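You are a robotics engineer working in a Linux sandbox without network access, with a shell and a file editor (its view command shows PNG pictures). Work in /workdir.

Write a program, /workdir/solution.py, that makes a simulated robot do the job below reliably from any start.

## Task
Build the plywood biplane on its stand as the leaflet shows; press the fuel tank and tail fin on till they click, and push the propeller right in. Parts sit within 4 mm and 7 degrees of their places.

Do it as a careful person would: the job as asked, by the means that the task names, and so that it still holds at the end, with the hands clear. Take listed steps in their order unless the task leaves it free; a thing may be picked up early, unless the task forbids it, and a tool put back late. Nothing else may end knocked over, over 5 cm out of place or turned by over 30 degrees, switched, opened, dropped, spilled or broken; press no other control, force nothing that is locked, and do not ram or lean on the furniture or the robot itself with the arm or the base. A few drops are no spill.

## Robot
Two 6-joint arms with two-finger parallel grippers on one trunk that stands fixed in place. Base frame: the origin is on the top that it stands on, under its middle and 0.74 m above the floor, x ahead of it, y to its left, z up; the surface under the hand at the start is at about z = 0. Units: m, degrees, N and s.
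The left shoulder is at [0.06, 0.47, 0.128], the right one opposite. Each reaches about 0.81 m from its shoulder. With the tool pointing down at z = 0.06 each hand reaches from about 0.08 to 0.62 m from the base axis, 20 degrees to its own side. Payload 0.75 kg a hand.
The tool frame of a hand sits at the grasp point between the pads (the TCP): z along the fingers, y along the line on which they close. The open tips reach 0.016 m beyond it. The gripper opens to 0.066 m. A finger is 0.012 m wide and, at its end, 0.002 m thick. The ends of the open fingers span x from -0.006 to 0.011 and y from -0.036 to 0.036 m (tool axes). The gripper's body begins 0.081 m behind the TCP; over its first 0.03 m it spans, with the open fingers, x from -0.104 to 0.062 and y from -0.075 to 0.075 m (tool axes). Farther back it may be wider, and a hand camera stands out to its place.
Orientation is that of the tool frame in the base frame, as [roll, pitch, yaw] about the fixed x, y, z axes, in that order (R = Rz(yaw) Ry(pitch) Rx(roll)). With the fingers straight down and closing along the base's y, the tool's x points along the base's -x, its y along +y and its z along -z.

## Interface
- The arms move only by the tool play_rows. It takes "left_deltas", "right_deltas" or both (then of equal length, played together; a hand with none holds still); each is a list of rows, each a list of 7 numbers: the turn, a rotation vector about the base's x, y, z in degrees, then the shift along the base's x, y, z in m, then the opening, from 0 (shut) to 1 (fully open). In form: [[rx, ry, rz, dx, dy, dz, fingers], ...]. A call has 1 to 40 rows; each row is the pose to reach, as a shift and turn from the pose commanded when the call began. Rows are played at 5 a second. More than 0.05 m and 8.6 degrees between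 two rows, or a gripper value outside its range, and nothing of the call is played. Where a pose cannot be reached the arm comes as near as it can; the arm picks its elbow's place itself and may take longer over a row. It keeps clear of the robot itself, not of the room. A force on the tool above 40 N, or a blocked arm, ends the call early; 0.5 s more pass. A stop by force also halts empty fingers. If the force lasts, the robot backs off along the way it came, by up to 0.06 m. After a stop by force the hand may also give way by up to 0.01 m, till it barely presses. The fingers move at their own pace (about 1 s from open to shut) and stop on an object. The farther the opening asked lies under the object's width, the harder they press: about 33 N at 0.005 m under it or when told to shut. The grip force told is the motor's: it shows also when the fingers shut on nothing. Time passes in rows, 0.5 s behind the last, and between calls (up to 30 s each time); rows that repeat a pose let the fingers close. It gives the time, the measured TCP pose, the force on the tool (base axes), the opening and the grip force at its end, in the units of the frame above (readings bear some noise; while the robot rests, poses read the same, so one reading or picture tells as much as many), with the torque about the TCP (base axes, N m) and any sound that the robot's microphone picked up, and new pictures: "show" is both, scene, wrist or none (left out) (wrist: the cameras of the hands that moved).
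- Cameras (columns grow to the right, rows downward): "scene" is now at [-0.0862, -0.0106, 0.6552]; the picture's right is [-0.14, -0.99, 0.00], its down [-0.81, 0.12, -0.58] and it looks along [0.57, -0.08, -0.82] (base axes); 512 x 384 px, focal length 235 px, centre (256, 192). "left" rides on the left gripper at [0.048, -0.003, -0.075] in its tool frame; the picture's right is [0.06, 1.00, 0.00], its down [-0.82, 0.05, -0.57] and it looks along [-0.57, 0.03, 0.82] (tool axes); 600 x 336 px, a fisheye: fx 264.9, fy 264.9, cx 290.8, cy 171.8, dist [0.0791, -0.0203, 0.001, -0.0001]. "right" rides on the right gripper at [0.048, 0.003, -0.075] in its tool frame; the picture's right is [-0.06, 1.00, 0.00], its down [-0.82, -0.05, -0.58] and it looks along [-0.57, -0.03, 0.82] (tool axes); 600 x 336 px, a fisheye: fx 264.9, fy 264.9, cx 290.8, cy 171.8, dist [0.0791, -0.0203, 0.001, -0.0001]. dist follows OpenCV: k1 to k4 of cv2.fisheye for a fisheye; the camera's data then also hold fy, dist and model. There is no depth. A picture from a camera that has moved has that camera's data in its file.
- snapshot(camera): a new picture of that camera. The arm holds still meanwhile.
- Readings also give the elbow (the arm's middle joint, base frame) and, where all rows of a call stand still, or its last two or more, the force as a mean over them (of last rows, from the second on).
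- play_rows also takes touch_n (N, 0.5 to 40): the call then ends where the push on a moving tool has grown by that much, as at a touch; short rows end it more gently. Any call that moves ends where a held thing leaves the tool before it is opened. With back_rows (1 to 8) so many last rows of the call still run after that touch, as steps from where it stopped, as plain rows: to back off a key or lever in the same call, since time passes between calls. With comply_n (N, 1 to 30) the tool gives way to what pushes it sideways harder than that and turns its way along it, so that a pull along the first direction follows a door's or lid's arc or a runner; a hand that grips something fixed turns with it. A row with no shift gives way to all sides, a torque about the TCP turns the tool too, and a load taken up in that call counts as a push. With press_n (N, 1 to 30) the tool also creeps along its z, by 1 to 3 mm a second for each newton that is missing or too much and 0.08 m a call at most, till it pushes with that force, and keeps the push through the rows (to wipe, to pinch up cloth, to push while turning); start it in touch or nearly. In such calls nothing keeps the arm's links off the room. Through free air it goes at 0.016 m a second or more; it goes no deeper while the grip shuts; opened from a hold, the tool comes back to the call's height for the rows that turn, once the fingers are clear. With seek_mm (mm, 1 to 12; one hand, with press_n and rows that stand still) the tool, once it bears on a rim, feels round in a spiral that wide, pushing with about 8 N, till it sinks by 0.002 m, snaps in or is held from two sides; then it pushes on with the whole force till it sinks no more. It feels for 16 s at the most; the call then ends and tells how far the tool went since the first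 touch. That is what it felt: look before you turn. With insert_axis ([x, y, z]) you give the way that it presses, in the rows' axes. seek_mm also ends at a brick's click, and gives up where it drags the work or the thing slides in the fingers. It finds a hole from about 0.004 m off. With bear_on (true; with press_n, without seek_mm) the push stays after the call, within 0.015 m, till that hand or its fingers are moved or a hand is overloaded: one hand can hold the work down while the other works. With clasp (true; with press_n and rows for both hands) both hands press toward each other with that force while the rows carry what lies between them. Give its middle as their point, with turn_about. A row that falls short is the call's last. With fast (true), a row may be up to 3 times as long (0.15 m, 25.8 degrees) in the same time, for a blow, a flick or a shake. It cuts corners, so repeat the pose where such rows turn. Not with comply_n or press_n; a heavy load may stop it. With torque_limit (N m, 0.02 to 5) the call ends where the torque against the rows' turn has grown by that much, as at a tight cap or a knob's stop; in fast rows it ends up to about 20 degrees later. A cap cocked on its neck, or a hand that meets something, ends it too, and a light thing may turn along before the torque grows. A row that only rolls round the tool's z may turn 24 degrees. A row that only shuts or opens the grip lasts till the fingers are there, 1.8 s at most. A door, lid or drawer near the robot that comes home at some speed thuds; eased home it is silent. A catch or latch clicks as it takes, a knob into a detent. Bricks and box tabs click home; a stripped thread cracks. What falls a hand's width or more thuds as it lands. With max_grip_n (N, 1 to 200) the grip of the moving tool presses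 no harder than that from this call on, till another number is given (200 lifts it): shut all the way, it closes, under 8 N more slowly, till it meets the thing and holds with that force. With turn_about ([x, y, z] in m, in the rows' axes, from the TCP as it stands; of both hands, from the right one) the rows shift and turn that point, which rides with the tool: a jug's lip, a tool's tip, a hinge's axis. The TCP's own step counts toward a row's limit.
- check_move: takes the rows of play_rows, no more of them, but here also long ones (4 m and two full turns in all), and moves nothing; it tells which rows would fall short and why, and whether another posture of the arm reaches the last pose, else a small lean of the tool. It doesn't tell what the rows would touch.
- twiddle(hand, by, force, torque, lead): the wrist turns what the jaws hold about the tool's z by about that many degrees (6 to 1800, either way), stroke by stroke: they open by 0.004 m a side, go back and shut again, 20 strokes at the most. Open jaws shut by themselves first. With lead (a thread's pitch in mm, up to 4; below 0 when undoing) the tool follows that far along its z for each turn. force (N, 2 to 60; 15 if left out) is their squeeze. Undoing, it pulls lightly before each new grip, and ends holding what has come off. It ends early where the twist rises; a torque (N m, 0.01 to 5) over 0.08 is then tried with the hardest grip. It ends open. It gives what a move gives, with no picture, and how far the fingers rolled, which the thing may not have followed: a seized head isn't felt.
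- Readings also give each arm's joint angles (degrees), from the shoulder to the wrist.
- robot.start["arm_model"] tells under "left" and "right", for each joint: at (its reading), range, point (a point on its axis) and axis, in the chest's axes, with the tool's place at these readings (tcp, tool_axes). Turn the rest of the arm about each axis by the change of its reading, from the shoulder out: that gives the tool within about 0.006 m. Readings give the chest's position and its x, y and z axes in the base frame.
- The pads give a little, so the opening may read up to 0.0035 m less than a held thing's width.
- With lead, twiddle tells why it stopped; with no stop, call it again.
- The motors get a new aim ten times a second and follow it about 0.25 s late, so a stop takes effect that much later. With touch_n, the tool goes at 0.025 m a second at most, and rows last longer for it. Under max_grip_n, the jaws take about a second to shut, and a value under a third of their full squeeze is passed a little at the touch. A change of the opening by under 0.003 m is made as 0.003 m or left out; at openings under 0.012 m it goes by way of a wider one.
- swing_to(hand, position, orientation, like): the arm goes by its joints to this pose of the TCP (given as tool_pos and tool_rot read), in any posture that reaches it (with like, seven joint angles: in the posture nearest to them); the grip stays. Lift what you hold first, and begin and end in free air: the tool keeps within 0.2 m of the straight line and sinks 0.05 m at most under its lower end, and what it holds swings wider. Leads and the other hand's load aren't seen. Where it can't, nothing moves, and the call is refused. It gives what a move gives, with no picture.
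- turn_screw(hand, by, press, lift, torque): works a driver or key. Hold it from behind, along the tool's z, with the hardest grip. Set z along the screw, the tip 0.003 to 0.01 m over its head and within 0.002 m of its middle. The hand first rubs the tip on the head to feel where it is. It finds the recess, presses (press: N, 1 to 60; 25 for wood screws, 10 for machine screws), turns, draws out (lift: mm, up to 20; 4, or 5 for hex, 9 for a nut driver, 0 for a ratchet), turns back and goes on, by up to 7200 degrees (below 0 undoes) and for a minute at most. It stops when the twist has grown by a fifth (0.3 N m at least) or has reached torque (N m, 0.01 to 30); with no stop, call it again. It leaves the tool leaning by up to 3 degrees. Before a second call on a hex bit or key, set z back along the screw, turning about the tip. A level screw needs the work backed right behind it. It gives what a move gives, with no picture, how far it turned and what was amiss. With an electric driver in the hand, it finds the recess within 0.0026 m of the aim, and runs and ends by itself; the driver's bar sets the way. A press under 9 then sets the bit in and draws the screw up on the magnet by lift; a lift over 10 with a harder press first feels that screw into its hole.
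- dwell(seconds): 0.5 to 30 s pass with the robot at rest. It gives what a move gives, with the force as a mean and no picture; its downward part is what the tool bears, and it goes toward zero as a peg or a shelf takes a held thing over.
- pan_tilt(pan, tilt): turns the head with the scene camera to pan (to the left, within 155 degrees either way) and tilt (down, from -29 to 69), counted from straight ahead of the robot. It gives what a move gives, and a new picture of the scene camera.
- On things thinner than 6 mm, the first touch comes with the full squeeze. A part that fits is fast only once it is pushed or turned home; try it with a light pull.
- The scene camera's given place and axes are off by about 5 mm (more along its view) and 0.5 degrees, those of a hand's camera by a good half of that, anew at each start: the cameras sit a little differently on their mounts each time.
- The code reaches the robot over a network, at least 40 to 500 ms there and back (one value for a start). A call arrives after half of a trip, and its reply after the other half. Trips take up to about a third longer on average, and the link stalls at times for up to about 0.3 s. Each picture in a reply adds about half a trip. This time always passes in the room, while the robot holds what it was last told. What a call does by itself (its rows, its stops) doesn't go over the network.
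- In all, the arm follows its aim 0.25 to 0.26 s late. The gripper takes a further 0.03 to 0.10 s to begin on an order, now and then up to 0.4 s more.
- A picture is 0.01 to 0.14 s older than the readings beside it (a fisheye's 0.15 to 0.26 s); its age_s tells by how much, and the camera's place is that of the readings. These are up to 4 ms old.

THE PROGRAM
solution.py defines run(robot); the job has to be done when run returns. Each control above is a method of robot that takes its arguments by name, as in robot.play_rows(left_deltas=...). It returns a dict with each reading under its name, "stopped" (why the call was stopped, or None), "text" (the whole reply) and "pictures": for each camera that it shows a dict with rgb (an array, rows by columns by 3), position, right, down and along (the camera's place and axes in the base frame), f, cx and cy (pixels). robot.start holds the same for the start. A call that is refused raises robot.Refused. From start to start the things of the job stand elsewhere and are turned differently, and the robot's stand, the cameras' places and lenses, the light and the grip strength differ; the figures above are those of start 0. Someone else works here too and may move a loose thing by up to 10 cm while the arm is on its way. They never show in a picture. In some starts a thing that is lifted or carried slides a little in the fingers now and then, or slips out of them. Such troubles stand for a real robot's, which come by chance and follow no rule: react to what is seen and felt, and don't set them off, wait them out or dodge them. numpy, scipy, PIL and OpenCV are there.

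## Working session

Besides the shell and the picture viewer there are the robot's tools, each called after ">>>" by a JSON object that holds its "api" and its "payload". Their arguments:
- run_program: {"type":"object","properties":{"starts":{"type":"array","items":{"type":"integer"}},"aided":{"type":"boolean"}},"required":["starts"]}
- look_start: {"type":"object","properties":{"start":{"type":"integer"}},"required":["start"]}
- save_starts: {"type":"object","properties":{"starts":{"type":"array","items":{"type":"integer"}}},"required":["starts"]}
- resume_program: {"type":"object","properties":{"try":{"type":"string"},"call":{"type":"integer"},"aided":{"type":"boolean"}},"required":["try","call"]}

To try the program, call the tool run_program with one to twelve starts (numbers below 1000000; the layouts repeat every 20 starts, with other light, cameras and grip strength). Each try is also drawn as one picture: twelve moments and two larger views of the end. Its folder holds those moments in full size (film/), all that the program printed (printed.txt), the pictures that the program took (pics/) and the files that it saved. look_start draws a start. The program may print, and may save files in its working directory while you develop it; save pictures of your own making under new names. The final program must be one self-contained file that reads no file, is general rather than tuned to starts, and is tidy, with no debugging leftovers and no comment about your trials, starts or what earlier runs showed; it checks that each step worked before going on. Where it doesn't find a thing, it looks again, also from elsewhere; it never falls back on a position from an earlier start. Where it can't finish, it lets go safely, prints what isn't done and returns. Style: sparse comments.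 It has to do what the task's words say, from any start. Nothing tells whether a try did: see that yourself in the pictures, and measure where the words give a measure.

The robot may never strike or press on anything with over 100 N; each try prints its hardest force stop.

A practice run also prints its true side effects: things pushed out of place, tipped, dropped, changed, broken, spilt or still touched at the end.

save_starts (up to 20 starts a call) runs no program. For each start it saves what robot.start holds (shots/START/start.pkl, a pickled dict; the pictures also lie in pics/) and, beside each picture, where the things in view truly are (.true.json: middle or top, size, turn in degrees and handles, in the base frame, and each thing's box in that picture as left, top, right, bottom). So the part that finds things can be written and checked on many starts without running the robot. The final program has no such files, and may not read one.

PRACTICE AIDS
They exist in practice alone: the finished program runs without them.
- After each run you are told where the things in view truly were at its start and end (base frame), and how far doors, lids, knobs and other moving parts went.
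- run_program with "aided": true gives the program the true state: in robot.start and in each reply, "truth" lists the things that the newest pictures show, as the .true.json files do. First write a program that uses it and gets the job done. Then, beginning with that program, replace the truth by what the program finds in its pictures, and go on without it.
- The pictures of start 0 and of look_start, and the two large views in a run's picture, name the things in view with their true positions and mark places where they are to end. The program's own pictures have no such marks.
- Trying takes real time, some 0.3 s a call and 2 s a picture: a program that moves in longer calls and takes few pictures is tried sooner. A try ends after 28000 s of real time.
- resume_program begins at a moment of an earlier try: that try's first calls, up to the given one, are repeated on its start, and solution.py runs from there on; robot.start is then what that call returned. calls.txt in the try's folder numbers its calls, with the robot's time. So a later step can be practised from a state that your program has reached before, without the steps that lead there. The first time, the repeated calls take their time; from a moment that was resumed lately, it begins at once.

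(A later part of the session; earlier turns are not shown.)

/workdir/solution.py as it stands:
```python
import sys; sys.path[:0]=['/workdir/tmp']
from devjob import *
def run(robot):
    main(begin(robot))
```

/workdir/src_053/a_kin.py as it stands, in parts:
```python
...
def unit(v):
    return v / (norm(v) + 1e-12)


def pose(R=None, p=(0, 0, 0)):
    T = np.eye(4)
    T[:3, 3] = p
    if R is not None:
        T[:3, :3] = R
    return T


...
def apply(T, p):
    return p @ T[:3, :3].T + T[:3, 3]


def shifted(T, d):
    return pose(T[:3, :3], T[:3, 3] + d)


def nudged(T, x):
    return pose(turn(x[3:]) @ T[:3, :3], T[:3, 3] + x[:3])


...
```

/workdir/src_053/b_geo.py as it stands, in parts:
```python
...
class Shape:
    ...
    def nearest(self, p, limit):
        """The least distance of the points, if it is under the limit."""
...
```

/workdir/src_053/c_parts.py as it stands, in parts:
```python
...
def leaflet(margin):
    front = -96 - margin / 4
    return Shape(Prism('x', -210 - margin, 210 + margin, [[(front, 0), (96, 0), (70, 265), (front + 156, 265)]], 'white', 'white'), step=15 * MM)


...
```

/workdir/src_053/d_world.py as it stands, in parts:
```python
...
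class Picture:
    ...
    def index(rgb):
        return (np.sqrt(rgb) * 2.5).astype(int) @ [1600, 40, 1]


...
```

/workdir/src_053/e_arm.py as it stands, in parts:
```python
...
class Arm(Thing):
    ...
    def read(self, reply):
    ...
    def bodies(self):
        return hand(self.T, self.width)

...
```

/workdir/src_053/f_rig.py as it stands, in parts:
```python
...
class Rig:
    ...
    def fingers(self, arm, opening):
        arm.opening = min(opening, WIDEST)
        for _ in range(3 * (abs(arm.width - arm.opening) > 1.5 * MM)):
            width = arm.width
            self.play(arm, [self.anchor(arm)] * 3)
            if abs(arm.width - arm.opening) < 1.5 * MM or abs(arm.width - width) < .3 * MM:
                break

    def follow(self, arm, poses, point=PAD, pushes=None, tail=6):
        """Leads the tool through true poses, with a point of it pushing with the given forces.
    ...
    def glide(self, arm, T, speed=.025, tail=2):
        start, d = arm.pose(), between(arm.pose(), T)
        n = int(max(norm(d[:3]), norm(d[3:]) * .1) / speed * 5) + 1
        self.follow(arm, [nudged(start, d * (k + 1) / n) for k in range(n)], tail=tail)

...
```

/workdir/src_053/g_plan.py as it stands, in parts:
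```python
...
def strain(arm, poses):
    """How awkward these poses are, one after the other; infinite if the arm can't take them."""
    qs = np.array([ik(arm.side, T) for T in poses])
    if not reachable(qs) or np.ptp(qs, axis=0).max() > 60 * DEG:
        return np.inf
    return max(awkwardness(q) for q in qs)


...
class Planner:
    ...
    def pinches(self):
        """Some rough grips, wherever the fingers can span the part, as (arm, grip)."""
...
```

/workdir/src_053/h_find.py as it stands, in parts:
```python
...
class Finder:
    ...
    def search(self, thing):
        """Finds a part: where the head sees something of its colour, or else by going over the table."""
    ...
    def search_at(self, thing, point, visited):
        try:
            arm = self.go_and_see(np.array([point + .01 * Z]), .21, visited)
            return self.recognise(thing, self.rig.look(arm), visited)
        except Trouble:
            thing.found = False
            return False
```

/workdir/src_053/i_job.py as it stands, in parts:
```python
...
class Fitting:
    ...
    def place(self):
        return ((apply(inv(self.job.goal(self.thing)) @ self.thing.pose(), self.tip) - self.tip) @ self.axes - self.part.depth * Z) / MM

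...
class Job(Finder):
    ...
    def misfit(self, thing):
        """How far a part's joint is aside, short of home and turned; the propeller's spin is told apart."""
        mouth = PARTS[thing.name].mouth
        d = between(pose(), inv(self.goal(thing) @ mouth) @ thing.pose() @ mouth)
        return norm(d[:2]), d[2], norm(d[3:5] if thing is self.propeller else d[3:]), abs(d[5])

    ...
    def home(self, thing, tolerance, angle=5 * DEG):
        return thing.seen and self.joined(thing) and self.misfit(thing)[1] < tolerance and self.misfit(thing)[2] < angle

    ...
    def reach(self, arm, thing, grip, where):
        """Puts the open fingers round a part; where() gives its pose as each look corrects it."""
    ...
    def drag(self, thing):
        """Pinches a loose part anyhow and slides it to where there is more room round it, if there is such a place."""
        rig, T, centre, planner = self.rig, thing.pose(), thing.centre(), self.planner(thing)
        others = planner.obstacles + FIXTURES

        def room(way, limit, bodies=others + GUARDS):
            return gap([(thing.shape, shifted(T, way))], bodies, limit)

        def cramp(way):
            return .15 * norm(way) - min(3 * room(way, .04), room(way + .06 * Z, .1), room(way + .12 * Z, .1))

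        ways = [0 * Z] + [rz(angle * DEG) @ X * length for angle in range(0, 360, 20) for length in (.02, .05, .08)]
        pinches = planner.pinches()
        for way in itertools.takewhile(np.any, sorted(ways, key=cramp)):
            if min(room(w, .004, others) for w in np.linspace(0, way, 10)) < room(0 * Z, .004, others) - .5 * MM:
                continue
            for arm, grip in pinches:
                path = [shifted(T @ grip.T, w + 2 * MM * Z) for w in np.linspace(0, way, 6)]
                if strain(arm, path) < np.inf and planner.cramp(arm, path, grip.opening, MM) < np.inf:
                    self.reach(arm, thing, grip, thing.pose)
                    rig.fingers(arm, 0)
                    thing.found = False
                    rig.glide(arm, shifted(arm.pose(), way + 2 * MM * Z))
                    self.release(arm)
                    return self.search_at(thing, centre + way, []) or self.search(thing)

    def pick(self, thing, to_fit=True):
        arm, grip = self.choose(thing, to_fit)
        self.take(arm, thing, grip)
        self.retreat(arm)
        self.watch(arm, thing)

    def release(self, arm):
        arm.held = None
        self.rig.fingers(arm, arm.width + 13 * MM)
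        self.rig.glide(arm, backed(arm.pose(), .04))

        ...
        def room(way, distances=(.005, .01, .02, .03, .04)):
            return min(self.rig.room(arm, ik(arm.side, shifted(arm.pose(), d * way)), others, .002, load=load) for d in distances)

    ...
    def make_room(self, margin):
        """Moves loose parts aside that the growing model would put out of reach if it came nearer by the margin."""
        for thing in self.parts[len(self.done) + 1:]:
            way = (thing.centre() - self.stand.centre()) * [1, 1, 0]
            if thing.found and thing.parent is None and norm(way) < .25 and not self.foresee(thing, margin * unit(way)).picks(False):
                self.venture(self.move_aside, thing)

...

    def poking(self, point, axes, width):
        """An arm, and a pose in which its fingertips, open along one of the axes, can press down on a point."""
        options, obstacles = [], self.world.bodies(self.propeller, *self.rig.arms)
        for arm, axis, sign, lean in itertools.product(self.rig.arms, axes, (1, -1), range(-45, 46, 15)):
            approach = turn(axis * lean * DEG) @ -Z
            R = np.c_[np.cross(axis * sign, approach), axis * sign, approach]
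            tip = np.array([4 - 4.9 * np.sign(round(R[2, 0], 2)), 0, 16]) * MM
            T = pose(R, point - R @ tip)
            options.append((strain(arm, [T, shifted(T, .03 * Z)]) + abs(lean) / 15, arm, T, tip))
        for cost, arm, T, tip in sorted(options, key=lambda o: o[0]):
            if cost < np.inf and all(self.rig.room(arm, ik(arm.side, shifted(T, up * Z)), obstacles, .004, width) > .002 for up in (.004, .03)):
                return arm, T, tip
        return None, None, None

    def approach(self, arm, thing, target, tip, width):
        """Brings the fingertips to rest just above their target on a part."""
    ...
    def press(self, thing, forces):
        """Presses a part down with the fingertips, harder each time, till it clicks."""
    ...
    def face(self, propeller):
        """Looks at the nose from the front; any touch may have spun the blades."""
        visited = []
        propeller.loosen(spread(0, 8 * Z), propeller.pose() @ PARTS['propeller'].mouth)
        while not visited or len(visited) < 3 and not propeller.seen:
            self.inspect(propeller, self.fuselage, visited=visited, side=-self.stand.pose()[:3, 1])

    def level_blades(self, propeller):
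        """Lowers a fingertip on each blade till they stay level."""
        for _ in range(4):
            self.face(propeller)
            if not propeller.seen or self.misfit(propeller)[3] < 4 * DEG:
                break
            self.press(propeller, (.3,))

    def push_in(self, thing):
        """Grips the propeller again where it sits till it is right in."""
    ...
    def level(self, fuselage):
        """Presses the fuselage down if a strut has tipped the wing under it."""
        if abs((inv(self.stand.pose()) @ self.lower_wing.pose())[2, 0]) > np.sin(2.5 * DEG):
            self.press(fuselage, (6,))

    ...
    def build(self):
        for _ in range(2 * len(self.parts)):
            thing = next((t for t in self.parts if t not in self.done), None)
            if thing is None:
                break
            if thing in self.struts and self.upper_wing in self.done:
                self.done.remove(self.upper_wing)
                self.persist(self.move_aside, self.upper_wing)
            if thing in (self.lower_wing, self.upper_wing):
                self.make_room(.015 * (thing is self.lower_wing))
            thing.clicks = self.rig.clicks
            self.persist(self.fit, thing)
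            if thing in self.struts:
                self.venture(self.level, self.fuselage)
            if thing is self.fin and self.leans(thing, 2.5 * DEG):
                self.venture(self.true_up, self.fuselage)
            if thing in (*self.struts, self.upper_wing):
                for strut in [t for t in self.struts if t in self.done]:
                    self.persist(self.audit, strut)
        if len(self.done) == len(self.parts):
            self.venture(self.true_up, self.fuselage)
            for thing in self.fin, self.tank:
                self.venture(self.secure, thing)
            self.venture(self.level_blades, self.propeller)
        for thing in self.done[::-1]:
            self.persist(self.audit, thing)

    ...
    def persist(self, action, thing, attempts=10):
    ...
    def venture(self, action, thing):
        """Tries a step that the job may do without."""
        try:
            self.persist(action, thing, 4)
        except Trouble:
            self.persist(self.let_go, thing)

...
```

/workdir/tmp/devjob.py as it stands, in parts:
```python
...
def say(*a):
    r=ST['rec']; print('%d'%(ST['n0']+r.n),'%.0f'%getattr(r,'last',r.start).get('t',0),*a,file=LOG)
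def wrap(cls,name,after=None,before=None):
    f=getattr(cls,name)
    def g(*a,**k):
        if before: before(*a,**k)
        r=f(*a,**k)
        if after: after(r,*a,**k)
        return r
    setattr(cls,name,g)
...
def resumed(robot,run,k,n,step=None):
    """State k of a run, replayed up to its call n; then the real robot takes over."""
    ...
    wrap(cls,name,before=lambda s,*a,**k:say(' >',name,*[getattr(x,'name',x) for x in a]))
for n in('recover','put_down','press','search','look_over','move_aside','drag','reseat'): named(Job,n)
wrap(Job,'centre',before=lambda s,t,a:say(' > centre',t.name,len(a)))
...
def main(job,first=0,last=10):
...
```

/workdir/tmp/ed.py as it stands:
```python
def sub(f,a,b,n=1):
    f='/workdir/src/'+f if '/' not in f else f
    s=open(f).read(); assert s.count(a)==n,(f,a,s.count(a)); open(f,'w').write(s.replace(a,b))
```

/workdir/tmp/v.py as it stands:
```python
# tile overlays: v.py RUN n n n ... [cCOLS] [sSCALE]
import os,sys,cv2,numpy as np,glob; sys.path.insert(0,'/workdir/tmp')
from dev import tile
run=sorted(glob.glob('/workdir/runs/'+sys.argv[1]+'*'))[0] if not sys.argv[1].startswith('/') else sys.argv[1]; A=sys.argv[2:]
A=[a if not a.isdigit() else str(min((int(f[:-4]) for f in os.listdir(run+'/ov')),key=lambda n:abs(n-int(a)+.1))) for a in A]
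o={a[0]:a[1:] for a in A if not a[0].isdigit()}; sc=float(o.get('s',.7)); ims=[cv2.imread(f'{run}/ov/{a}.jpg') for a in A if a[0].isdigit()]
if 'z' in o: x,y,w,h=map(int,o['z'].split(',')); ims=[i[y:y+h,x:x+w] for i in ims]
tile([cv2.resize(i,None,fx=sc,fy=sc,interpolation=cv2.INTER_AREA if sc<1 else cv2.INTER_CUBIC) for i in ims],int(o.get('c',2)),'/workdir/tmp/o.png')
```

```bash
cd /workdir; python3 tmp/v.py 054_start322 277 280 c2 s0.7; grep -n "def release" -A14 src/*.py; cat runs/054_start322/printed.txt | head; grep -n "saved" runs/054_start322/log.txt
```

```text
src/i_job.py:296:    def release(self, arm):
src/i_job.py-297-        arm.held = None
src/i_job.py-298-        self.rig.fingers(arm, arm.width + 13 * MM)
src/i_job.py-299-        self.rig.glide(arm, backed(arm.pose(), .04))
src/i_job.py-300-
src/i_job.py-301-    def way_up(self, arm):
src/i_job.py-302-        """Straight up, unless something overhangs what the hand holds."""
src/i_job.py-303-        others, load = self.world.bodies(arm, arm.held), (arm.held.shape, arm.held.T)
src/i_job.py-304-
src/i_job.py-305-        def room(way, distances=(.005, .01, .02, .03, .04)):
src/i_job.py-306-            return min(self.rig.room(arm, ik(arm.side, shifted(arm.pose(), d * way)), others, .002, load=load) for d in distances)
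src/i_job.py-307-
src/i_job.py-308-        slanted = [unit(rz(angle * DEG) @ X + rise * Z) for rise in (1, .3) for angle in range(0, 360, 45)]
src/i_job.py-309-        return Z if room(Z, (.018, .03, .04)) > -MM else max([Z] + slanted, key=room)
src/i_job.py-310-
elf.fit, thing)
    ~~~~~~~~~~~~^^^^^^^^^^^^^^^^^
  File "/workdir/src/i_job.py", line 629, in persist
    raise Trouble('giving up on the %s' % thing.name)
a_kin.Trouble: giving up on the upper wing

done 5
36:50 0 saved 0 call 50
62:83 0 saved 1 call 83
112:142 0 saved 2 call 142
134:173 0 saved 3 call 173
156:203 0 saved 4 call 203
198:252 0 saved 5 call 252
```

View /workdir/tmp/o.png

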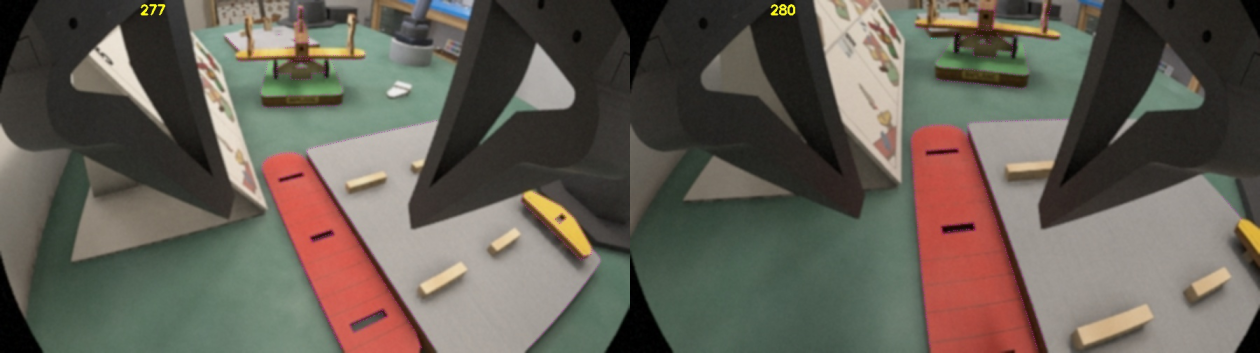

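```bash
cd /workdir/tmp; cat > /tmp/e1.py <<'EOF'
import sys; sys.path.insert(0,'/workdir/tmp')
from ed import sub
sub('i_job.py','''        """Pinches a loose part anyhow and slides it to where there is more room round it, if there is such a place."""
        rig, T, centre, planner = self.rig, thing.pose(), thing.centre(), self.planner(thing)
''','''        """Slides a loose part to where there is more room round it, if there is such a place."""
        T, centre, planner = thing.pose(), thing.centre(), self.planner(thing)
''',1)
sub('i_job.py','''            if min(room(w, .004, others) for w in np.linspace(0, way, 10)) < room(0 * Z, .004, others) - .5 * MM:
                continue
            for arm, grip in pinches:
                path = [shifted(T @ grip.T, w + 2 * MM * Z) for w in np.linspace(0, way, 6)]
                if strain(arm, path) < np.inf and planner.cramp(arm, path, grip.opening, MM) < np.inf:
                    self.reach(arm, thing, grip, thing.pose)
                    rig.fingers(arm, 0)
                    thing.found = False
                    rig.glide(arm, shifted(arm.pose(), way + 2 * MM * Z))
                    self.release(arm)
                    return self.search_at(thing, centre + way, []) or self.search(thing)
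''','''            clear = min(room(w, .004, others) for w in np.linspace(0, way, 10)) >= room(0 * Z, .004, others) - .5 * MM
            if clear and (self.tow(planner, pinches, way) if pinches else self.rake(thing, way)):
                return self.search_at(thing, centre + way, []) or self.search(thing)

    def tow(self, planner, pinches, way):
        """Slides a part along in one of these rough grips, if a hand can go that way."""
        rig, thing = self.rig, planner.thing
        for arm, grip in pinches:
            path = [shifted(thing.pose() @ grip.T, w + 2 * MM * Z) for w in np.linspace(0, way, 6)]
            if strain(arm, path) < np.inf and planner.cramp(arm, path, grip.opening, MM) < np.inf:
                self.reach(arm, thing, grip, thing.pose)
                rig.fingers(arm, 0)
                thing.found = False
                rig.glide(arm, shifted(arm.pose(), way + 2 * MM * Z))
                self.release(arm)
                return True
        return False

    def rake(self, thing, way):
        """Slides a part along under the fingertips, if a hand can go that way."""
        width, above = 12 * MM, thing.centre() + .03 * Z
        point = min(apply(thing.pose(), thing.shape.skin), key=lambda p: norm(p - above))
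        arm, T, tip = self.poking(point, [rz(angle * DEG) @ X for angle in range(0, 180, 30)], width, way)
        if arm:
            offset = apply(T, tip) - thing.centre()

            def target(height=0.):
                return shifted(T, thing.centre() + offset - apply(T, tip) + height * Z)

            self.approach(arm, thing, target, tip, width)
            thing.found = False
            path = [shifted(target(), share * way) for share in np.r_[np.zeros(8), np.linspace(0, 1, 24), np.ones(8)]]
            self.rig.follow(arm, path, tip, np.outer(np.interp(range(40), (0, 7, 35, 39), (0, 4, 4, 0)), -Z), 0)
            self.rig.glide(arm, shifted(arm.pose(), .03 * Z))
        return bool(arm)
''',1)
sub('i_job.py','''    def poking(self, point, axes, width):
        """An arm, and a pose in which its fingertips, open along one of the axes, can press down on a point."""
        options, obstacles = [], self.world.bodies(self.propeller, *self.rig.arms)
''','''    def poking(self, point, axes, width, way=0 * Z):
        """An arm, and a pose in which its fingertips, open along one of the axes, can press down on a point and go the given way."""
        options, obstacles, steps = [], self.world.bodies(self.propeller, *self.rig.arms), (.004 * Z, .03 * Z, .004 * Z + way)
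''',1)
sub('i_job.py','''strain(arm, [T, shifted(T, .03 * Z)]) + abs(lean) / 15''','''strain(arm, [shifted(T, step) for step in steps]) + abs(lean) / 15''',1)
sub('i_job.py','''ik(arm.side, shifted(T, up * Z)), obstacles, .004, width) > .002 for up in (.004, .03)):''','''ik(arm.side, shifted(T, step)), obstacles, .004, width) > .002 for step in steps):''',1)
sub('i_job.py','''        """Lowers a fingertip on each blade till they stay level."""
        for _ in range(4):
            self.face(propeller)
            if not propeller.seen or self.misfit(propeller)[3] < 4 * DEG:
                break
''','''        """Lowers a fingertip on each blade till they stay level, and sees that the propeller is still right in."""
        for tries_left in (4, 3, 2, 1, 0):
            self.push_in(propeller)
            if not (tries_left and propeller.seen) or self.misfit(propeller)[3] < 4 * DEG:
                break
''',1)
EOF
python3 /tmp/e1.py; cd ..; sed -i "s/'move_aside','drag','reseat'/'move_aside','drag','reseat','rake','tow'/" tmp/devjob.py; W=170 bash tmp/ll.sh 054_start334 520 700 | tail -50
```

```text
520 look *stand:0.97/35 fusel:0.94/130 fusel:1.00/26 upper:0.94/130 *prope:0.98/129
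523 look fusel:0.97/80 fusel:0.91/28 upper:0.95/96 *prope:0.97/135
531 look stand:0.86/105 lower:0.94/146 *fusel:0.88/80 upper:0.94/205 *prope:0.87/94
531 misfit propeller [0.3 3.2 1.3 0.6]
533 look stand:0.97/99 fusel:1.00/17 lower:0.98/96 *fusel:0.81/46 upper:0.80/79 *prope:0.86/100
533 misfit propeller [0.2 3.2 1.6 1.1]
535 look stand:0.94/115 lower:0.97/142 *fusel:0.89/80 upper:0.93/155 *prope:0.84/106
535 misfit propeller [0.2 3.2 1.5 1.]
539 look fusel:0.90/86 *fusel:0.85/35 upper:0.88/245 *prope:0.99/96
539 misfit propeller [0.3 3. 1.5 1.2]
542 look stand:0.93/95 lower:0.93/121 *fusel:0.83/70 upper:0.85/108 *prope:0.80/79
542 misfit propeller [0.3 3.1 1.6 1.1]
542 > AUDIT FAILED propeller [1.1 -3.8 -0.5 0.8 0.9 2.3]
545 look stand:0.94/125 fusel:0.97/28 lower:0.85/112 *fusel:0.89/63 upper:0.91/160 *fin:0.96/74
545 misfit fin [0. 0.3 0.6 0.5]
545 audit fin [-1.4 -0.8 0.1 0.1 0.2 1.4]
545 audit tailplane [-1.4 -0.8 -0. -0.1 -0.1 1.2]
545 audit tank [0.2 -0.5 0.2 -0.3 -0.4 0.5]
545 audit upper wing [0.2 -0.2 -0.2 0.2 0.2 1.2]
545 audit strut [0.4 -2.1 -0. 0.3 0.1 1.3]
545 audit strut [0.1 1.3 -0.1 0.1 0.4 1.2]
545 audit fuselage [-0.3 -0.7 -0.2 -0. -0.2 0.9]
545 audit lower wing [0.2 -0.2 -0.2 0.4 0.1 1.3]
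545 audit undercarriage [0.2 -0.3 -0. 0.2 -0. 0.]
546 1421 END 9 un[0.2 -0.3 -0.] lo[0.2 -0.2 -0.2] fu[-0.3 -0.7 -0.2] st[0.1 1.3 -0.1] st[0.4 -2.1 -0.] up[0.2 -0.2 -0.2] ta[0.2 -0.5 0.2] ta[-1.4 -0.8 -0.] fi[-1.4 -0.8 0
546 1421 cpu 106.126771047 9.024766878000019
```

```bash
cd /workdir; for r in runs/051_* runs/054_*; do echo "${r: -3}: $(grep 'misfit propeller' $r/log.txt | tail -6 | sed -E 's/.*\[//; s/\]//' | awk '{printf "%s/%s  ", $2,$4}')"; done
```

```text
304: 
307: 0.7/0.5  0.4/0.5  
308: 0.5/0.2  0.3/0.3  
310: 0.9/12.  0.9/11.5  0.8/1.7  0.9/1.5  
312: 0.2/0.  0.3/0.  0.6/4.  0.6/4.  0.9/1.5  1.1/1.6  
313: 0.6/2.1  0.5/1.9  
315: 0.9/6.6  1.3/11.3  0.7/0.3  0.6/0.3  
316: 0.8/7.  0.6/7.1  1.2/0.7  1.3/0.6  
317: 0.7/11.4  0.6/11.3  1./0.2  0.9/0.  
319: 
320: 1.1/1.9  0.8/2.4  
321: 0.7/0.1  0.5/0.7  
322: 
323: 0.7/11.5  0.7/11.3  1.3/0.4  1.1/0.8  
324: 0.6/8.7  0.7/10.1  0.5/1.2  0.5/1.1  
325: 0.1/0.4  0.5/0.3  
326: 1./2.6  0.8/1.6  
329: 0.3/3.4  0.3/3.3  
331: 0.5/1.7  0.7/1.3  
332: 0.6/0.9  0.5/1.3  
334: 0.8/5.4  3.2/0.6  3.2/1.1  3.2/1.  3./1.2  3.1/1.1  
338: 0.5/3.7  0.4/3.7  
339: 0.7/0.4  0.7/0.2  
340: 1.1/1.9  0.8/2.2  
```

```bash
cd /workdir/tmp; cat > /tmp/e2.py <<'EOF'
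import sys; sys.path.insert(0,'/workdir/tmp')
from ed import sub
sub('i_job.py','''        """Lowers a fingertip on each blade till they stay level, and sees that the propeller is still right in."""
        for tries_left in (4, 3, 2, 1, 0):
            self.push_in(propeller)
            if not (tries_left and propeller.seen) or self.misfit(propeller)[3] < 4 * DEG:
                break
            self.press(propeller, (.3,))
''','''        """Lowers a fingertip on each blade till they stay level."""
        for _ in range(4):
            self.face(propeller)
            if not propeller.seen or self.misfit(propeller)[3] < 4 * DEG:
                break
            self.press(propeller, (.3,))

    def trim(self, propeller):
        """Levels the blades, and pushes the propeller in again if that has drawn it out."""
        for _ in range(3):
            self.venture(self.level_blades, propeller)
            if self.home(propeller, 1.6 * MM, 7 * DEG):
                break
            self.done.remove(propeller)
            self.persist(self.fit, propeller)
''',1)
sub('i_job.py','''            self.venture(self.level_blades, self.propeller)
''','''            self.trim(self.propeller)
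''',1)
EOF
python3 /tmp/e2.py; cd ..
cat > tmp/stub_322.py <<'EOF'
import sys; sys.path[:0]=['/workdir/tmp']
from devjob import *
def step(j):
    for a in j.rig.arms: a.adrift=False
    for s in j.struts: pass
    j.venture(j.level,j.fuselage)
    for s in j.struts: j.persist(j.audit,s)
    j.make_room(0)
    j.upper_wing.clicks=j.rig.clicks; j.persist(j.fit,j.upper_wing)
def run(robot):
    D=Job.drag
    def stop(s,t): raise End
    Job.drag=stop
    job,_=resumed(robot,'054_start322',5,277,step)
    Job.drag=D
    for a in job.rig.arms: a.adrift=True; a.command=a.tool
    say('resumed',job.upper_wing.found,job.upper_wing.parent,job.upper_wing.centre().round(3))
    if robot is None: return job
    main(job)
if __name__=='__main__':
    job=run(None); t=job.upper_wing
    def ap(s,arm,thing,target,tip,width): print('approach',arm.side,target().round(3),tip); raise End
    Job.approach=ap
    wrap(Job,'poking',lambda r,s,p,a,w,way=0:print('poke',p.round(3),way.round(3),r[0] and r[0].side))
    t0=time.time()
    try: job.drag(t)
    except End: pass
    print(time.time()-t0)
EOF
mkdir -p /tmp/w; cd /tmp/w; export OMP_NUM_THREADS=1; time python3 /workdir/tmp/stub_322.py; tail -20 log.txt | cut -c1-150
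```

```text
a move ended early: stopped in row 7 (left hand): the held thing left the tool; the commanded pose is now the measured one
252 0  audit strut [-0.5  0.2  0.2  0.2 -0.5  0.1]
252 0  audit strut [-0.2 -0.5 -0.4 -0.1 -0.3  0.2]
256 0   look stand:0.66/22 wing :0.99/52 *upper:0.68/336
256 0  plan upper wing 0.0  [('left', 48, [0.0, 0.0, 3.0], [0.0, 0.0, -1.0])]
259 0   look *stand:0.95/71 wing :0.99/115 *upper:0.69/201 tailp:0.88/38
261 0   look *stand:0.94/49 wing :0.99/108 *upper:0.69/219
265 574  took upper wing w 46.7 [ 0.1  0.   0.8 -0.1 -0.1  0.2]
267 0   look *stand:0.88/56 wing :0.97/37 *upper:0.85/229 tailp:0.84/38
267 0  plan upper wing 0.0  [('left', 48, [0.0, -0.0, 3.0], [-0.0, 0.0, -1.0])]
268 580   !! play_rows stopped in row 7 (left hand): the held thing left the tool; the commanded pose is now the measured one
268 580  TROUBLE a move ended early: stopped in row 7 (left hand): the held thing left the tool; the commanded pose is now the measured one
268 580  > recover upper wing
269 582  > search upper wing
272 588   look stand:0.87/41 wing :0.91/74 fusel:0.97/70 lower:0.94/29 fusel:0.86/75
272 588  leaflet True [526.  92.]
275 0   look wing :0.77/121
275 0  identify upper wing True [414. 355.   4.] [-0.   -0.01  1.  ] z [-0.  0.  1.]
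277 0   look stand:0.96/60 wing :0.99/118 fusel:0.92/13 under:0.73/46 lower:0.80/56 fusel:0.82/37 *upper:0.82/204 tailp:0.78/78Traceback (most recent call last):
  File "/workdir/tmp/stub_322.py", line 21, in <module>
    job=run(None); t=job.upper_wing
  File "/workdir/tmp/stub_322.py", line 14, in run
    job,_=resumed(robot,'054_start322',5,277,step)
          ~~~~~~~^^^^^^^^^^^^^^^^^^^^^^^^^^^^^^^^^
  File "/workdir/tmp/devjob.py", line 69, in resumed
    ST['n0']=n; ST['rec']=job.rig.robot=Rec(robot); return job,F.get('f')
                                        ~~~^^^^^^^
  File "/workdir/tmp/rec.py", line 4, in __init__
    def __init__(s,robot): s.r=robot; s.start=robot.start; s.Refused=robot.Refused; s.f=open('calls.pkl','wb'); pickle.dump(('start',{},robot.start),s.f); s.n=0; s.last=robot.start; s.truth=robot.start.get('truth')
                                              ^^^^^^^^^^^
AttributeError: 'NoneType' object has no attribute 'start'

real	0m10.265s
user	0m8.503s
sys	0m0.271s
```

```bash
cd /workdir; python3 - <<'EOF'
s=open('tmp/stub_322.py').read()
s=s.replace("    if robot is None: return job\n","    if robot.__class__.__name__=='Dry': return job\n").replace("job=run(None);","job=run(type('Dry',(),dict(start={},Refused=KeyError))());")
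open('tmp/stub_322.py','w').write(s)
EOF
cd /tmp/w; export OMP_NUM_THREADS=1; time python3 /workdir/tmp/stub_322.py; tail -5 log.txt | cut -c1-150
```

```text
a move ended early: stopped in row 7 (left hand): the held thing left the tool; the commanded pose is now the measured one
2.139456033706665
275 0   look wing :0.77/121
275 0  identify upper wing True [414. 355.   4.] [-0.   -0.01  1.  ] z [-0.  0.  1.]
277 0   look stand:0.96/60 wing :0.99/118 fusel:0.92/13 under:0.73/46 lower:0.80/56 fusel:0.82/37 *upper:0.82/204 tailp:0.78/78
277 0 resumed True None [0.41 0.36 0.  ]
277 0  > drag upper wing
real	0m11.054s
user	0m10.300s
sys	0m0.188s
```

```bash
cd /tmp/w; export OMP_NUM_THREADS=1; cat > /tmp/w/d1.py <<'EOF'
import sys; sys.path[:0]=['/workdir/tmp']
from stub_322 import *
job=run(type('Dry',(),dict(start={},Refused=KeyError))()); thing=job.upper_wing
T, centre, planner = thing.pose(), thing.centre(), job.planner(thing)
others = planner.obstacles + FIXTURES
def room(way, limit, bodies=others + GUARDS): return gap([(thing.shape, shifted(T, way))], bodies, limit)
def cramp(way): return .15 * norm(way) - min(3 * room(way, .04), room(way + .06 * Z, .1), room(way + .12 * Z, .1))
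ways = [0 * Z] + [rz(angle * DEG) @ X * length for angle in range(0, 360, 20) for length in (.02, .05, .08)]
print('pinches',len(planner.pinches()), T.round(3), job.leaflet.pose().round(3), job.furniture['wing board'].pose().round(3))
for way in sorted(ways,key=cramp)[:24]:
    print((way*1e3).round(), '%.1f'%(cramp(way)*1e3), ['%.1f'%(x*1e3) for x in (room(way,.04),room(way+.06*Z,.1),room(way+.12*Z,.1))], '%.1f'%(1e3*min(room(w, .004, others) for w in np.linspace(0, way, 10))), '%.1f'%(1e3*room(0*Z,.004,others)))
EOF
python3 d1.py
```

```text
a move ended early: stopped in row 7 (left hand): the held thing left the tool; the commanded pose is now the measured one
pinches 0 [[ 0.06 -1.   -0.    0.41]
 [ 1.    0.06  0.    0.36]
 [-0.   -0.    1.    0.  ]
 [ 0.    0.    0.    1.  ]] [[-0.05  1.   -0.    0.53]
 [-1.   -0.05 -0.    0.09]
 [-0.    0.    1.    0.  ]
 [ 0.    0.    0.    1.  ]] [[-0.06  1.   -0.    0.29]
 [-1.   -0.06 -0.    0.39]
 [-0.    0.    1.    0.  ]
 [ 0.    0.    0.    1.  ]]
[0. 0. 0.] -1.4 ['0.5', '32.3', '62.8'] 0.5 0.5
[ 3. 20.  0.] 3.3 ['-0.1', '30.3', '60.8'] -0.1 0.5
[  3. -20.   0.] 6.0 ['-1.0', '28.3', '58.8'] -1.0 0.5
[ -3. -20.   0.] 8.5 ['-1.8', '34.3', '64.7'] -1.8 0.5
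[10. 17.  0.] 12.9 ['-3.3', '24.6', '55.0'] -3.3 0.5
[ 9. 49.  0.] 14.2 ['-2.2', '27.3', '57.8'] -2.2 0.5
[14. 79.  0.] 14.4 ['-0.8', '26.1', '55.8'] -2.5 0.5
[-3. 20.  0.] 15.4 ['-4.1', '34.9', '66.7'] -4.1 0.5
[ 10. -17.   0.] 17.7 ['-4.9', '22.8', '53.3'] -4.9 0.5
[-10. -17.   0.] 22.3 ['-6.4', '34.9', '70.5'] -6.4 0.5
[-15. -13.   0.] 22.4 ['-6.5', '34.9', '75.3'] -6.5 0.5
[-19.  -7.   0.] 22.5 ['-6.5', '34.9', '78.6'] -6.5 0.5
[-20.   0.   0.] 22.5 ['-6.5', '34.9', '80.0'] -6.5 0.5
[-10.  17.   0.] 22.5 ['-6.5', '34.9', '72.2'] -6.5 0.5
[-19.   7.   0.] 22.5 ['-6.5', '34.9', '79.3'] -6.5 0.5
[-15.  13.   0.] 22.6 ['-6.5', '34.9', '76.6'] -6.5 0.5
[  9. -49.   0.] 23.2 ['-5.2', '22.4', '52.8'] -5.2 0.5
[ -9. -49.   0.] 23.5 ['-5.3', '34.9', '67.7'] -5.3 0.5
[15. 13.  0.] 23.9 ['-7.0', '19.8', '50.2'] -7.0 0.5
[ 15. -13.   0.] 24.0 ['-7.0', '18.5', '48.9'] -7.0 0.5
[19.  7.  0.] 24.0 ['-7.0', '16.5', '46.9'] -7.0 0.5
[20.  0.  0.] 24.0 ['-7.0', '15.1', '45.6'] -7.0 0.5
[19. -7.  0.] 24.0 ['-7.0', '15.8', '46.2'] -7.0 0.5
[-25. -43.   0.] 26.7 ['-6.4', '35.0', '82.1'] -6.4 0.5
```

```bash
cd /workdir; grep -n "def nudged" -A5 src/a_kin.py; grep -n "def between" -A5 src/a_kin.py; grep -n "def gap" -A16 src/b_geo.py; grep -n "def nearest" -A14 src/b_geo.py; grep -n "self.skin\|self.mid" src/b_geo.py; grep -n "def drag" -B2 -A58 src/i_job.py
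```

```text
77:def nudged(T, x):
78-    return pose(turn(x[3:]) @ T[:3, :3], T[:3, 3] + x[:3])
79-
80-
81-def between(A, B):
82-    """The shift and turn that lead from A to B."""
81:def between(A, B):
82-    """The shift and turn that lead from A to B."""
83-    return np.r_[B[:3, 3] - A[:3, 3], rotvec(B[:3, :3] @ A[:3, :3].T)]
84-
85-
86-def about(p):
128:def gap(first, second, limit):
129-    """The least distance between two lists of (shape, pose), if it is under the limit."""
130-    for a, A in first:
131-        centre = apply(A, a.mid)
132-        for b, B in second:
133-            local = (centre - B[:3, 3]) @ B[:3, :3]
134-            if norm(np.maximum(np.maximum(b.lo - local, local - b.hi), 0)) < a.radius + limit:
135-                M = inv(B) @ A
136-                limit = a.nearest(apply(inv(M), b.skin), b.nearest(apply(M, a.skin), limit))
137-    return limit
138-
139-
140-def cast(bodies, o, d, floor=True):
141-    """First hits of rays on (shape, pose) pairs or the table: distance, body, material, normal."""
142-    t = np.where((d[:, 2] < -1e-3) & floor, -o[2] / np.minimum(d[:, 2], -1e-3), 9.)
143-    body, material, normal = np.full(len(d), -1), np.full(len(d), MAT), np.tile(Z, (len(d), 1))
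144-    for i, (shape, T) in enumerate(bodies):
118:    def nearest(self, p, limit):
119-        """The least distance of the points, if it is under the limit."""
120-        p = p[((p > self.lo - limit) & (p < self.hi + limit)).all(1)]
121-        for piece in self.pieces if len(p) else ():
122-            near = p[((p > piece.box[0] - max(limit, 0)) & (p < piece.box[1] + max(limit, 0))).all(1)]
123-            if len(near):
124-                limit = min(limit, piece.distance(near).min())
125-        return limit
126-
127-
128-def gap(first, second, limit):
129-    """The least distance between two lists of (shape, pose), if it is under the limit."""
130-    for a, A in first:
131-        centre = apply(A, a.mid)
132-        for b, B in second:
106:        self.mid, self.radius = (self.lo + self.hi) / 2, norm(self.hi - self.lo) / 2
110:        self.skin = np.vstack([self.corners, along_edges(lines[norm(lines[:, 1] - lines[:, 0], axis=1) > step * 1.2], step)[1]])
262-        return pinches[self.attempt % len(pinches)]
263-
264:    def drag(self, thing):
265-        """Slides a loose part to where there is more room round it, if there is such a place."""
266-        T, centre, planner = thing.pose(), thing.centre(), self.planner(thing)
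267-        others = planner.obstacles + FIXTURES
268-
269-        def room(way, limit, bodies=others + GUARDS):
270-            return gap([(thing.shape, shifted(T, way))], bodies, limit)
271-
272-        def cramp(way):
273-            return .15 * norm(way) - min(3 * room(way, .04), room(way + .06 * Z, .1), room(way + .12 * Z, .1))
274-
275-        ways = [0 * Z] + [rz(angle * DEG) @ X * length for angle in range(0, 360, 20) for length in (.02, .05, .08)]
276-        pinches = planner.pinches()
277-        for way in itertools.takewhile(np.any, sorted(ways, key=cramp)):
278-            clear = min(room(w, .004, others) for w in np.linspace(0, way, 10)) >= room(0 * Z, .004, others) - .5 * MM
279-            if clear and (self.tow(planner, pinches, way) if pinches else self.rake(thing, way)):
280-                return self.search_at(thing, centre + way, []) or self.search(thing)
281-
282-    def tow(self, planner, pinches, way):
283-        """Slides a part along in one of these rough grips, if a hand can go that way."""
284-        rig, thing = self.rig, planner.thing
285-        for arm, grip in pinches:
286-            path = [shifted(thing.pose() @ grip.T, w + 2 * MM * Z) for w in np.linspace(0, way, 6)]
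287-            if strain(arm, path) < np.inf and planner.cramp(arm, path, grip.opening, MM) < np.inf:
288-                self.reach(arm, thing, grip, thing.pose)
289-                rig.fingers(arm, 0)
290-                thing.found = False
291-                rig.glide(arm, shifted(arm.pose(), way + 2 * MM * Z))
292-                self.release(arm)
293-                return True
294-        return False
295-
296-    def rake(self, thing, way):
297-        """Slides a part along under the fingertips, if a hand can go that way."""
298-        width, above = 12 * MM, thing.centre() + .03 * Z
299-        point = min(apply(thing.pose(), thing.shape.skin), key=lambda p: norm(p - above))
300-        arm, T, tip = self.poking(point, [rz(angle * DEG) @ X for angle in range(0, 180, 30)], width, way)
301-        if arm:
302-            offset = apply(T, tip) - thing.centre()
303-
304-            def target(height=0.):
305-                return shifted(T, thing.centre() + offset - apply(T, tip) + height * Z)
306-
307-            self.approach(arm, thing, target, tip, width)
308-            thing.found = False
309-            path = [shifted(target(), share * way) for share in np.r_[np.zeros(8), np.linspace(0, 1, 24), np.ones(8)]]
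310-            self.rig.follow(arm, path, tip, np.outer(np.interp(range(40), (0, 7, 35, 39), (0, 4, 4, 0)), -Z), 0)
311-            self.rig.glide(arm, shifted(arm.pose(), .03 * Z))
312-        return bool(arm)
313-
314-    def pick(self, thing, to_fit=True):
315-        arm, grip = self.choose(thing, to_fit)
316-        self.take(arm, thing, grip)
317-        self.retreat(arm)
318-        self.watch(arm, thing)
319-
320-    def release(self, arm):
321-        arm.held = None
322-        self.rig.fingers(arm, arm.width + 13 * MM)
```

```bash
cd /workdir; python3 - <<'EOF'
p='src/i_job.py'; s=open(p).read()
a=s.index('    def drag(self, thing):'); b=s.index('    def pick(self, thing, to_fit=True):')
s=s[:a]+'''    def drag(self, thing):
        """Slides and turns a loose part to where there is more room round it, if there is such a place."""
        T, planner, skin = thing.pose(), self.planner(thing), thing.shape.skin
        others, length = planner.obstacles + FIXTURES, np.ptp(skin, axis=0).argmax()
        thirds = np.array_split(skin[skin[:, length].argsort()], 3)

        def room(way, limit, up=0., bodies=others + GUARDS):
            return gap([(thing.shape, shifted(nudged(T, way), up * Z))], bodies, limit)

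        def cramp(way):
            beside = sum(min(shape.nearest(apply(inv(B) @ nudged(T, way), third), .04) for shape, B in others + GUARDS) for third in thirds)
            return .15 * norm(way * [1, 1, 1, .1, .1, .1]) - min(beside, room(way, .1, .06), room(way, .1, .12))

        ways = [np.zeros(6)] + [np.r_[rz(heading * DEG) @ X * distance, spin * DEG * Z]
                                for heading in range(0, 360, 20) for distance in (.02, .05, .08) for spin in (0, -7, 7)]
        pinches, least = planner.pinches(), room(ways[0], .004, 0, others) - .5 * MM
        for way in itertools.takewhile(np.any, sorted(ways, key=cramp)):
            if all(room(share * way, .004, 0, others) >= least for share in np.linspace(0, 1, 10)):
                if self.tow(planner, pinches, way) if pinches else self.rake(thing, unit(T[:3, length] * [1, 1, 0]), way):
                    thing.found = False
                    return self.search_at(thing, apply(nudged(T, way), thing.shape.mid), []) or self.search(thing)

    def tow(self, planner, pinches, way):
        """Slides a part along in one of these rough grips, if a hand can go that way."""
        rig, thing, T = self.rig, planner.thing, planner.thing.pose()
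        for arm, grip in pinches:
            path = [shifted(nudged(T, share * way) @ grip.T, 2 * MM * Z) for share in np.linspace(0, 1, 6)]
            if strain(arm, path) < np.inf and planner.cramp(arm, path, grip.opening, MM) < np.inf:
                self.reach(arm, thing, grip, thing.pose)
                rig.fingers(arm, 0)
                rig.glide(arm, shifted(nudged(T, way) @ inv(T) @ arm.pose(), 2 * MM * Z))
                self.release(arm)
                return True
        return False

    def rake(self, thing, axis, way):
        """Slides a part along under the fingertips, open along the axis, if a hand can go that way."""
        T, width = thing.pose(), 24 * MM
        top = np.r_[thing.centre()[:2], apply(T, thing.shape.corners)[:, 2].max()]
        arm, tool, tip = self.poking(top, [axis], width, nudged(T, way) @ inv(T))

        def target(height=0., share=0.):
            return shifted(nudged(thing.pose(), share * way) @ inv(T) @ tool, height * Z)

        if arm:
            self.approach(arm, thing, target, tip, width)
            rows = range(40)
            path = [target(0, share) for share in np.interp(rows, (7, 32), (0, 1))]
            self.rig.follow(arm, path, tip, np.outer(np.interp(rows, (0, 7, 35, 39), (0, 4, 4, 0)), -Z), 0)
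            self.rig.glide(arm, target(.03, 1))
        return bool(arm)

'''+s[b:]
s=s.replace('''    def poking(self, point, axes, width, way=0 * Z):
        """An arm, and a pose in which its fingertips, open along one of the axes, can press down on a point and go the given way."""
        options, obstacles, steps = [], self.world.bodies(self.propeller, *self.rig.arms), (.004 * Z, .03 * Z, .004 * Z + way)
''','''    def poking(self, point, axes, width, move=pose()):
        """An arm, and a pose in which its fingertips, open along one of the axes, can press down on a point and move on from there."""
        options, obstacles, steps = [], self.world.bodies(self.propeller, *self.rig.arms), (pose(p=.004 * Z), pose(p=.03 * Z), shifted(move, .004 * Z))
''').replace('strain(arm, [shifted(T, step) for step in steps])','strain(arm, [step @ T for step in steps])').replace('ik(arm.side, shifted(T, step)), obstacles','ik(arm.side, step @ T), obstacles')
open(p,'w').write(s)
s=open('tmp/stub_322.py').read()
s=s.replace("lambda r,s,p,a,w,way=0:print('poke',p.round(3),way.round(3),r[0] and r[0].side))","lambda r,s,p,a,w,way=0:print('poke',p.round(3),r[0] and r[0].side)); wrap(Job,'rake',before=lambda s,t,a,w:print((w*[1e3,1e3,1e3,57,57,57]).round(1)))")
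open('tmp/stub_322.py','w').write(s)
EOF
cd /tmp/w; export OMP_NUM_THREADS=1; time python3 /workdir/tmp/stub_322.py; tail -5 log.txt | cut -c1-150
```

```text
a move ended early: stopped in row 7 (left hand): the held thing left the tool; the commanded pose is now the measured one
2.9692413806915283
275 0   look wing :0.77/121
275 0  identify upper wing True [414. 355.   4.] [-0.   -0.01  1.  ] z [-0.  0.  1.]
277 0   look stand:0.96/60 wing :0.99/118 fusel:0.92/13 under:0.73/46 lower:0.80/56 fusel:0.82/37 *upper:0.82/204 tailp:0.78/78
277 0 resumed True None [0.41 0.36 0.  ]
277 0  > drag upper wing
real	0m12.225s
user	0m10.994s
sys	0m0.212s
```

```bash
cd /tmp/w; export OMP_NUM_THREADS=1; cat > /tmp/w/d1.py <<'EOF'
import sys; sys.path[:0]=['/workdir/tmp']
from stub_322 import *
job=run(type('Dry',(),dict(start={},Refused=KeyError))()); thing=job.upper_wing; self=job
T, planner, skin = thing.pose(), self.planner(thing), thing.shape.skin
others, length = planner.obstacles + FIXTURES, np.ptp(skin, axis=0).argmax()
thirds = np.array_split(skin[skin[:, length].argsort()], 3)
def room(way, limit, up=0., bodies=others + GUARDS): return gap([(thing.shape, shifted(nudged(T, way), up * Z))], bodies, limit)
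def bes(way): return [min(shape.nearest(apply(inv(B) @ nudged(T, way), third), .04) for shape, B in others + GUARDS) for third in thirds]
def cramp(way): return .15 * norm(way * [1, 1, 1, .1, .1, .1]) - min(sum(bes(way)), room(way, .1, .06), room(way, .1, .12))
ways = [np.zeros(6)] + [np.r_[rz(heading * DEG) @ X * distance, spin * DEG * Z] for heading in range(0, 360, 20) for distance in (.02, .05, .08) for spin in (0, -7, 7)]
for way in sorted(ways,key=cramp)[:14]:
    print((way*[1e3,1e3,1e3,57,57,57]).round(), '%.1f'%(cramp(way)*1e3), (np.array(bes(way))*1e3).round(1), ['%.1f'%(x*1e3) for x in (room(way,.04),room(way,.1,.06),room(way,.1,.12))], '%.1f'%(1e3*min(room(s*way, .004,0, others) for s in np.linspace(0, 1, 10))))
print([ (t.min(0)*1e3).round() for t in thirds])
import matplotlib; matplotlib.use('agg'); import matplotlib.pyplot as plt
plt.figure(figsize=(8,8))
for s,B in others+[(thing.shape,T)]:
    p=apply(B,s.skin); p=p[p[:,2]<.03]; plt.plot(p[:,0],p[:,1],'.',ms=2)
plt.axis('equal'); plt.xlim(.25,.6); plt.ylim(.15,.55); plt.grid(); plt.savefig('/workdir/tmp/o.png')
EOF
python3 d1.py
```

```text
a move ended early: stopped in row 7 (left hand): the held thing left the tool; the commanded pose is now the measured one
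[15. 13.  0. -0. -0. -7.] -15.7 [-0.9 -2.6 22.7] ['-2.6', '24.2', '54.5'] -2.6
[19.  7.  0. -0. -0. -7.] -13.0 [-4.1 -5.9 26.6] ['-5.9', '20.3', '50.6'] -5.9
[25. 43.  0. -0. -0. -7.] -13.0 [-5.6 15.2 30.6] ['-5.6', '20.7', '51.0'] -5.6
[ 15. -13.   0.  -0.  -0.  -7.] -12.7 [-2.1 -6.  24.2] ['-6.0', '20.2', '50.4'] -6.0
[20.  0.  0. -0. -0. -7.] -12.3 [-5.5 -6.9 28.2] ['-6.9', '18.3', '48.5'] -6.9
[19. -7.  0. -0. -0. -7.] -12.2 [-4.8 -6.9 27.4] ['-6.9', '18.3', '48.4'] -6.9
[ 10. -17.   0.  -0.  -0.  -7.] -12.0 [-0.9 -2.7 19.2] ['-2.7', '24.1', '54.3'] -2.7
[10. 17.  0. -0. -0. -7.] -10.8 [-2.4 -0.5 17.2] ['-2.4', '29.4', '59.7'] -2.4
[14. 79.  0.  0.  0.  0.] -6.8 [-0.8  9.8  9.8] ['-0.8', '26.1', '55.8'] -2.5
[14. 79.  0. -0. -0. -7.] -6.3 [-2.1  3.  17.5] ['-2.1', '35.0', '65.9'] -2.1
[25. 43.  0.  0.  0.  0.] -5.5 [-7.  17.6 22.9] ['-7.0', '13.0', '43.5'] -7.0
[  9. -49.   0.  -0.  -0.  -7.] -4.8 [-0.9 -6.3 19.7] ['-6.3', '20.2', '50.4'] -6.3
[20.  0.  0.  0.  0.  0.] -3.6 [-7.  -6.9 20.4] ['-7.0', '15.1', '45.6'] -7.0
[  3. -20.   0.  -0.  -0.  -7.] -3.5 [-4.6 -1.2 12.8] ['-4.6', '29.2', '59.4'] -4.6
[array([-120.,  -24.,    0.]), array([-58., -24.,   0.]), array([ 58., -24.,   0.])]Traceback (most recent call last):
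  File "/tmp/w/d1.py", line 14, in <module>
    import matplotlib; matplotlib.use('agg'); import matplotlib.pyplot as plt
    ^^^^^^^^^^^^^^^^^
ModuleNotFoundError: No module named 'matplotlib'
```

```bash
cd /workdir; sed -i 's/room(ways\[0\], .004, 0, others) - .5 \* MM/room(ways[0], .004, 0, others) - 3.5 * MM/' src/i_job.py; cd /tmp/w; export OMP_NUM_THREADS=1; time python3 /workdir/tmp/stub_322.py; cd /workdir; cp tmp/dev_solution.py solution.py; cd /tmp/w; time python3 /workdir/tmp/fake.py 7 | tail -3
```

```text
a move ended early: stopped in row 7 (left hand): the held thing left the tool; the commanded pose is now the measured one
[15.3 12.9  0.  -0.  -0.  -7. ]
poke [0.41 0.36 0.01] left
approach left [[-1.    0.06 -0.    0.42]
 [ 0.06  1.   -0.    0.35]
 [-0.    0.   -1.    0.02]
 [ 0.    0.    0.    1.  ]] [0.   0.   0.02]
3.261275291442871
done 10
real	0m12.714s
user	0m11.141s
sys	0m0.195s

real	1m18.158s
user	1m10.282s
sys	0m2.434s
```

```bash
cd /workdir; sed -n 274,280p runs/054_start322/calls.txt | cut -c1-100; cp tmp/stub_322.py solution.py; sed -i '/^if __name__/,$d' solution.py; cat solution.py
```

```text
274 593.9 s play_rows
275 594.0 s snapshot
276 600.9 s play_rows
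277 601.1 s snapshot
278 612.3 s dwell
279 614.6 s play_rows
280 614.8 s snapshot
import sys; sys.path[:0]=['/workdir/tmp']
from devjob import *
def step(j):
    for a in j.rig.arms: a.adrift=False
    for s in j.struts: pass
    j.venture(j.level,j.fuselage)
    for s in j.struts: j.persist(j.audit,s)
    j.make_room(0)
    j.upper_wing.clicks=j.rig.clicks; j.persist(j.fit,j.upper_wing)
def run(robot):
    D=Job.drag
    def stop(s,t): raise End
    Job.drag=stop
    job,_=resumed(robot,'054_start322',5,277,step)
    Job.drag=D
    for a in job.rig.arms: a.adrift=True; a.command=a.tool
    say('resumed',job.upper_wing.found,job.upper_wing.parent,job.upper_wing.centre().round(3))
    if robot.__class__.__name__=='Dry': return job
    main(job)
```

>>> {"api": "resume_program", "payload": {"try": "054_start322", "call": 277}}

```text
start 322: the program ran to its end; ended at 1264 s after 273 calls; force stops 0; side effects: none; picture: runs/055_start322/film.png
truly, at the start (base frame, m): biplane stand middle [0.299, 0.051, 0.041], turned 159.0 degrees; undercarriage middle [0.118, -0.034, 0.036], turned -122.0 degrees; lower wing middle [0.281, 0.391, 0.028], turned -93.0 degrees; fuselage middle [0.322, -0.239, 0.051], turned -178.0 degrees; wing strut middle [0.225, -0.273, 0.036], turned -88.0 degrees; wing strut middle [0.226, -0.311, 0.036], turned -88.0 degrees; upper wing middle [0.354, 0.388, 0.028], turned -93.0 degrees; tailplane middle [0.213, 0.467, 0.028], turned -93.0 degrees; propeller middle [0.243, -0.347, 0.043], turned 2.0 degrees; fuel tank middle [0.168, 0.298, 0.015], turned -94.0 degrees; tail fin middle [0.166, 0.157, 0.006], turned 32.0 degrees; biplane leaflet middle [0.524, 0.098, 0.133], turned -93.0 degrees; fuselage parts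 board middle [0.27, -0.256, 0.025], turned -88.0 degrees; wing parts board middle [0.286, 0.391, 0.013], turned -93.0 degrees
truly, at the end (base frame, m): biplane stand middle [0.299, 0.051, 0.041], turned 159.0 degrees; undercarriage middle [0.308, 0.075, 0.043], turned 159.0 degrees; lower wing middle [0.308, 0.075, 0.063], turned -22.0 degrees; fuselage middle [0.297, 0.048, 0.101], turned 158.0 degrees; wing strut middle [0.235, 0.103, 0.092], turned -22.0 degrees; wing strut middle [0.38, 0.046, 0.092], turned -22.0 degrees; upper wing middle [0.308, 0.075, 0.121], turned 159.0 degrees; tailplane middle [0.272, -0.015, 0.095], turned 159.0 degrees; propeller middle [0.326, 0.121, 0.086], turned 158.0 degrees; fuel tank middle [0.308, 0.075, 0.131], turned -22.0 degrees; tail fin middle [0.272, -0.017, 0.12], turned 159.0 degrees; wing parts board middle [0.278, 0.395, 0.013], turned -95.0 degrees; fuselage parts board middle [0.269, -0.256, 0.025], turned -88.0 degrees; biplane leaflet middle [0.524, 0.098, 0.133], turned -93.0 degrees
a move ended early: stopped in row 7 (left hand): the held thing left the tool; the commanded pose is now the measured one
done 10
```

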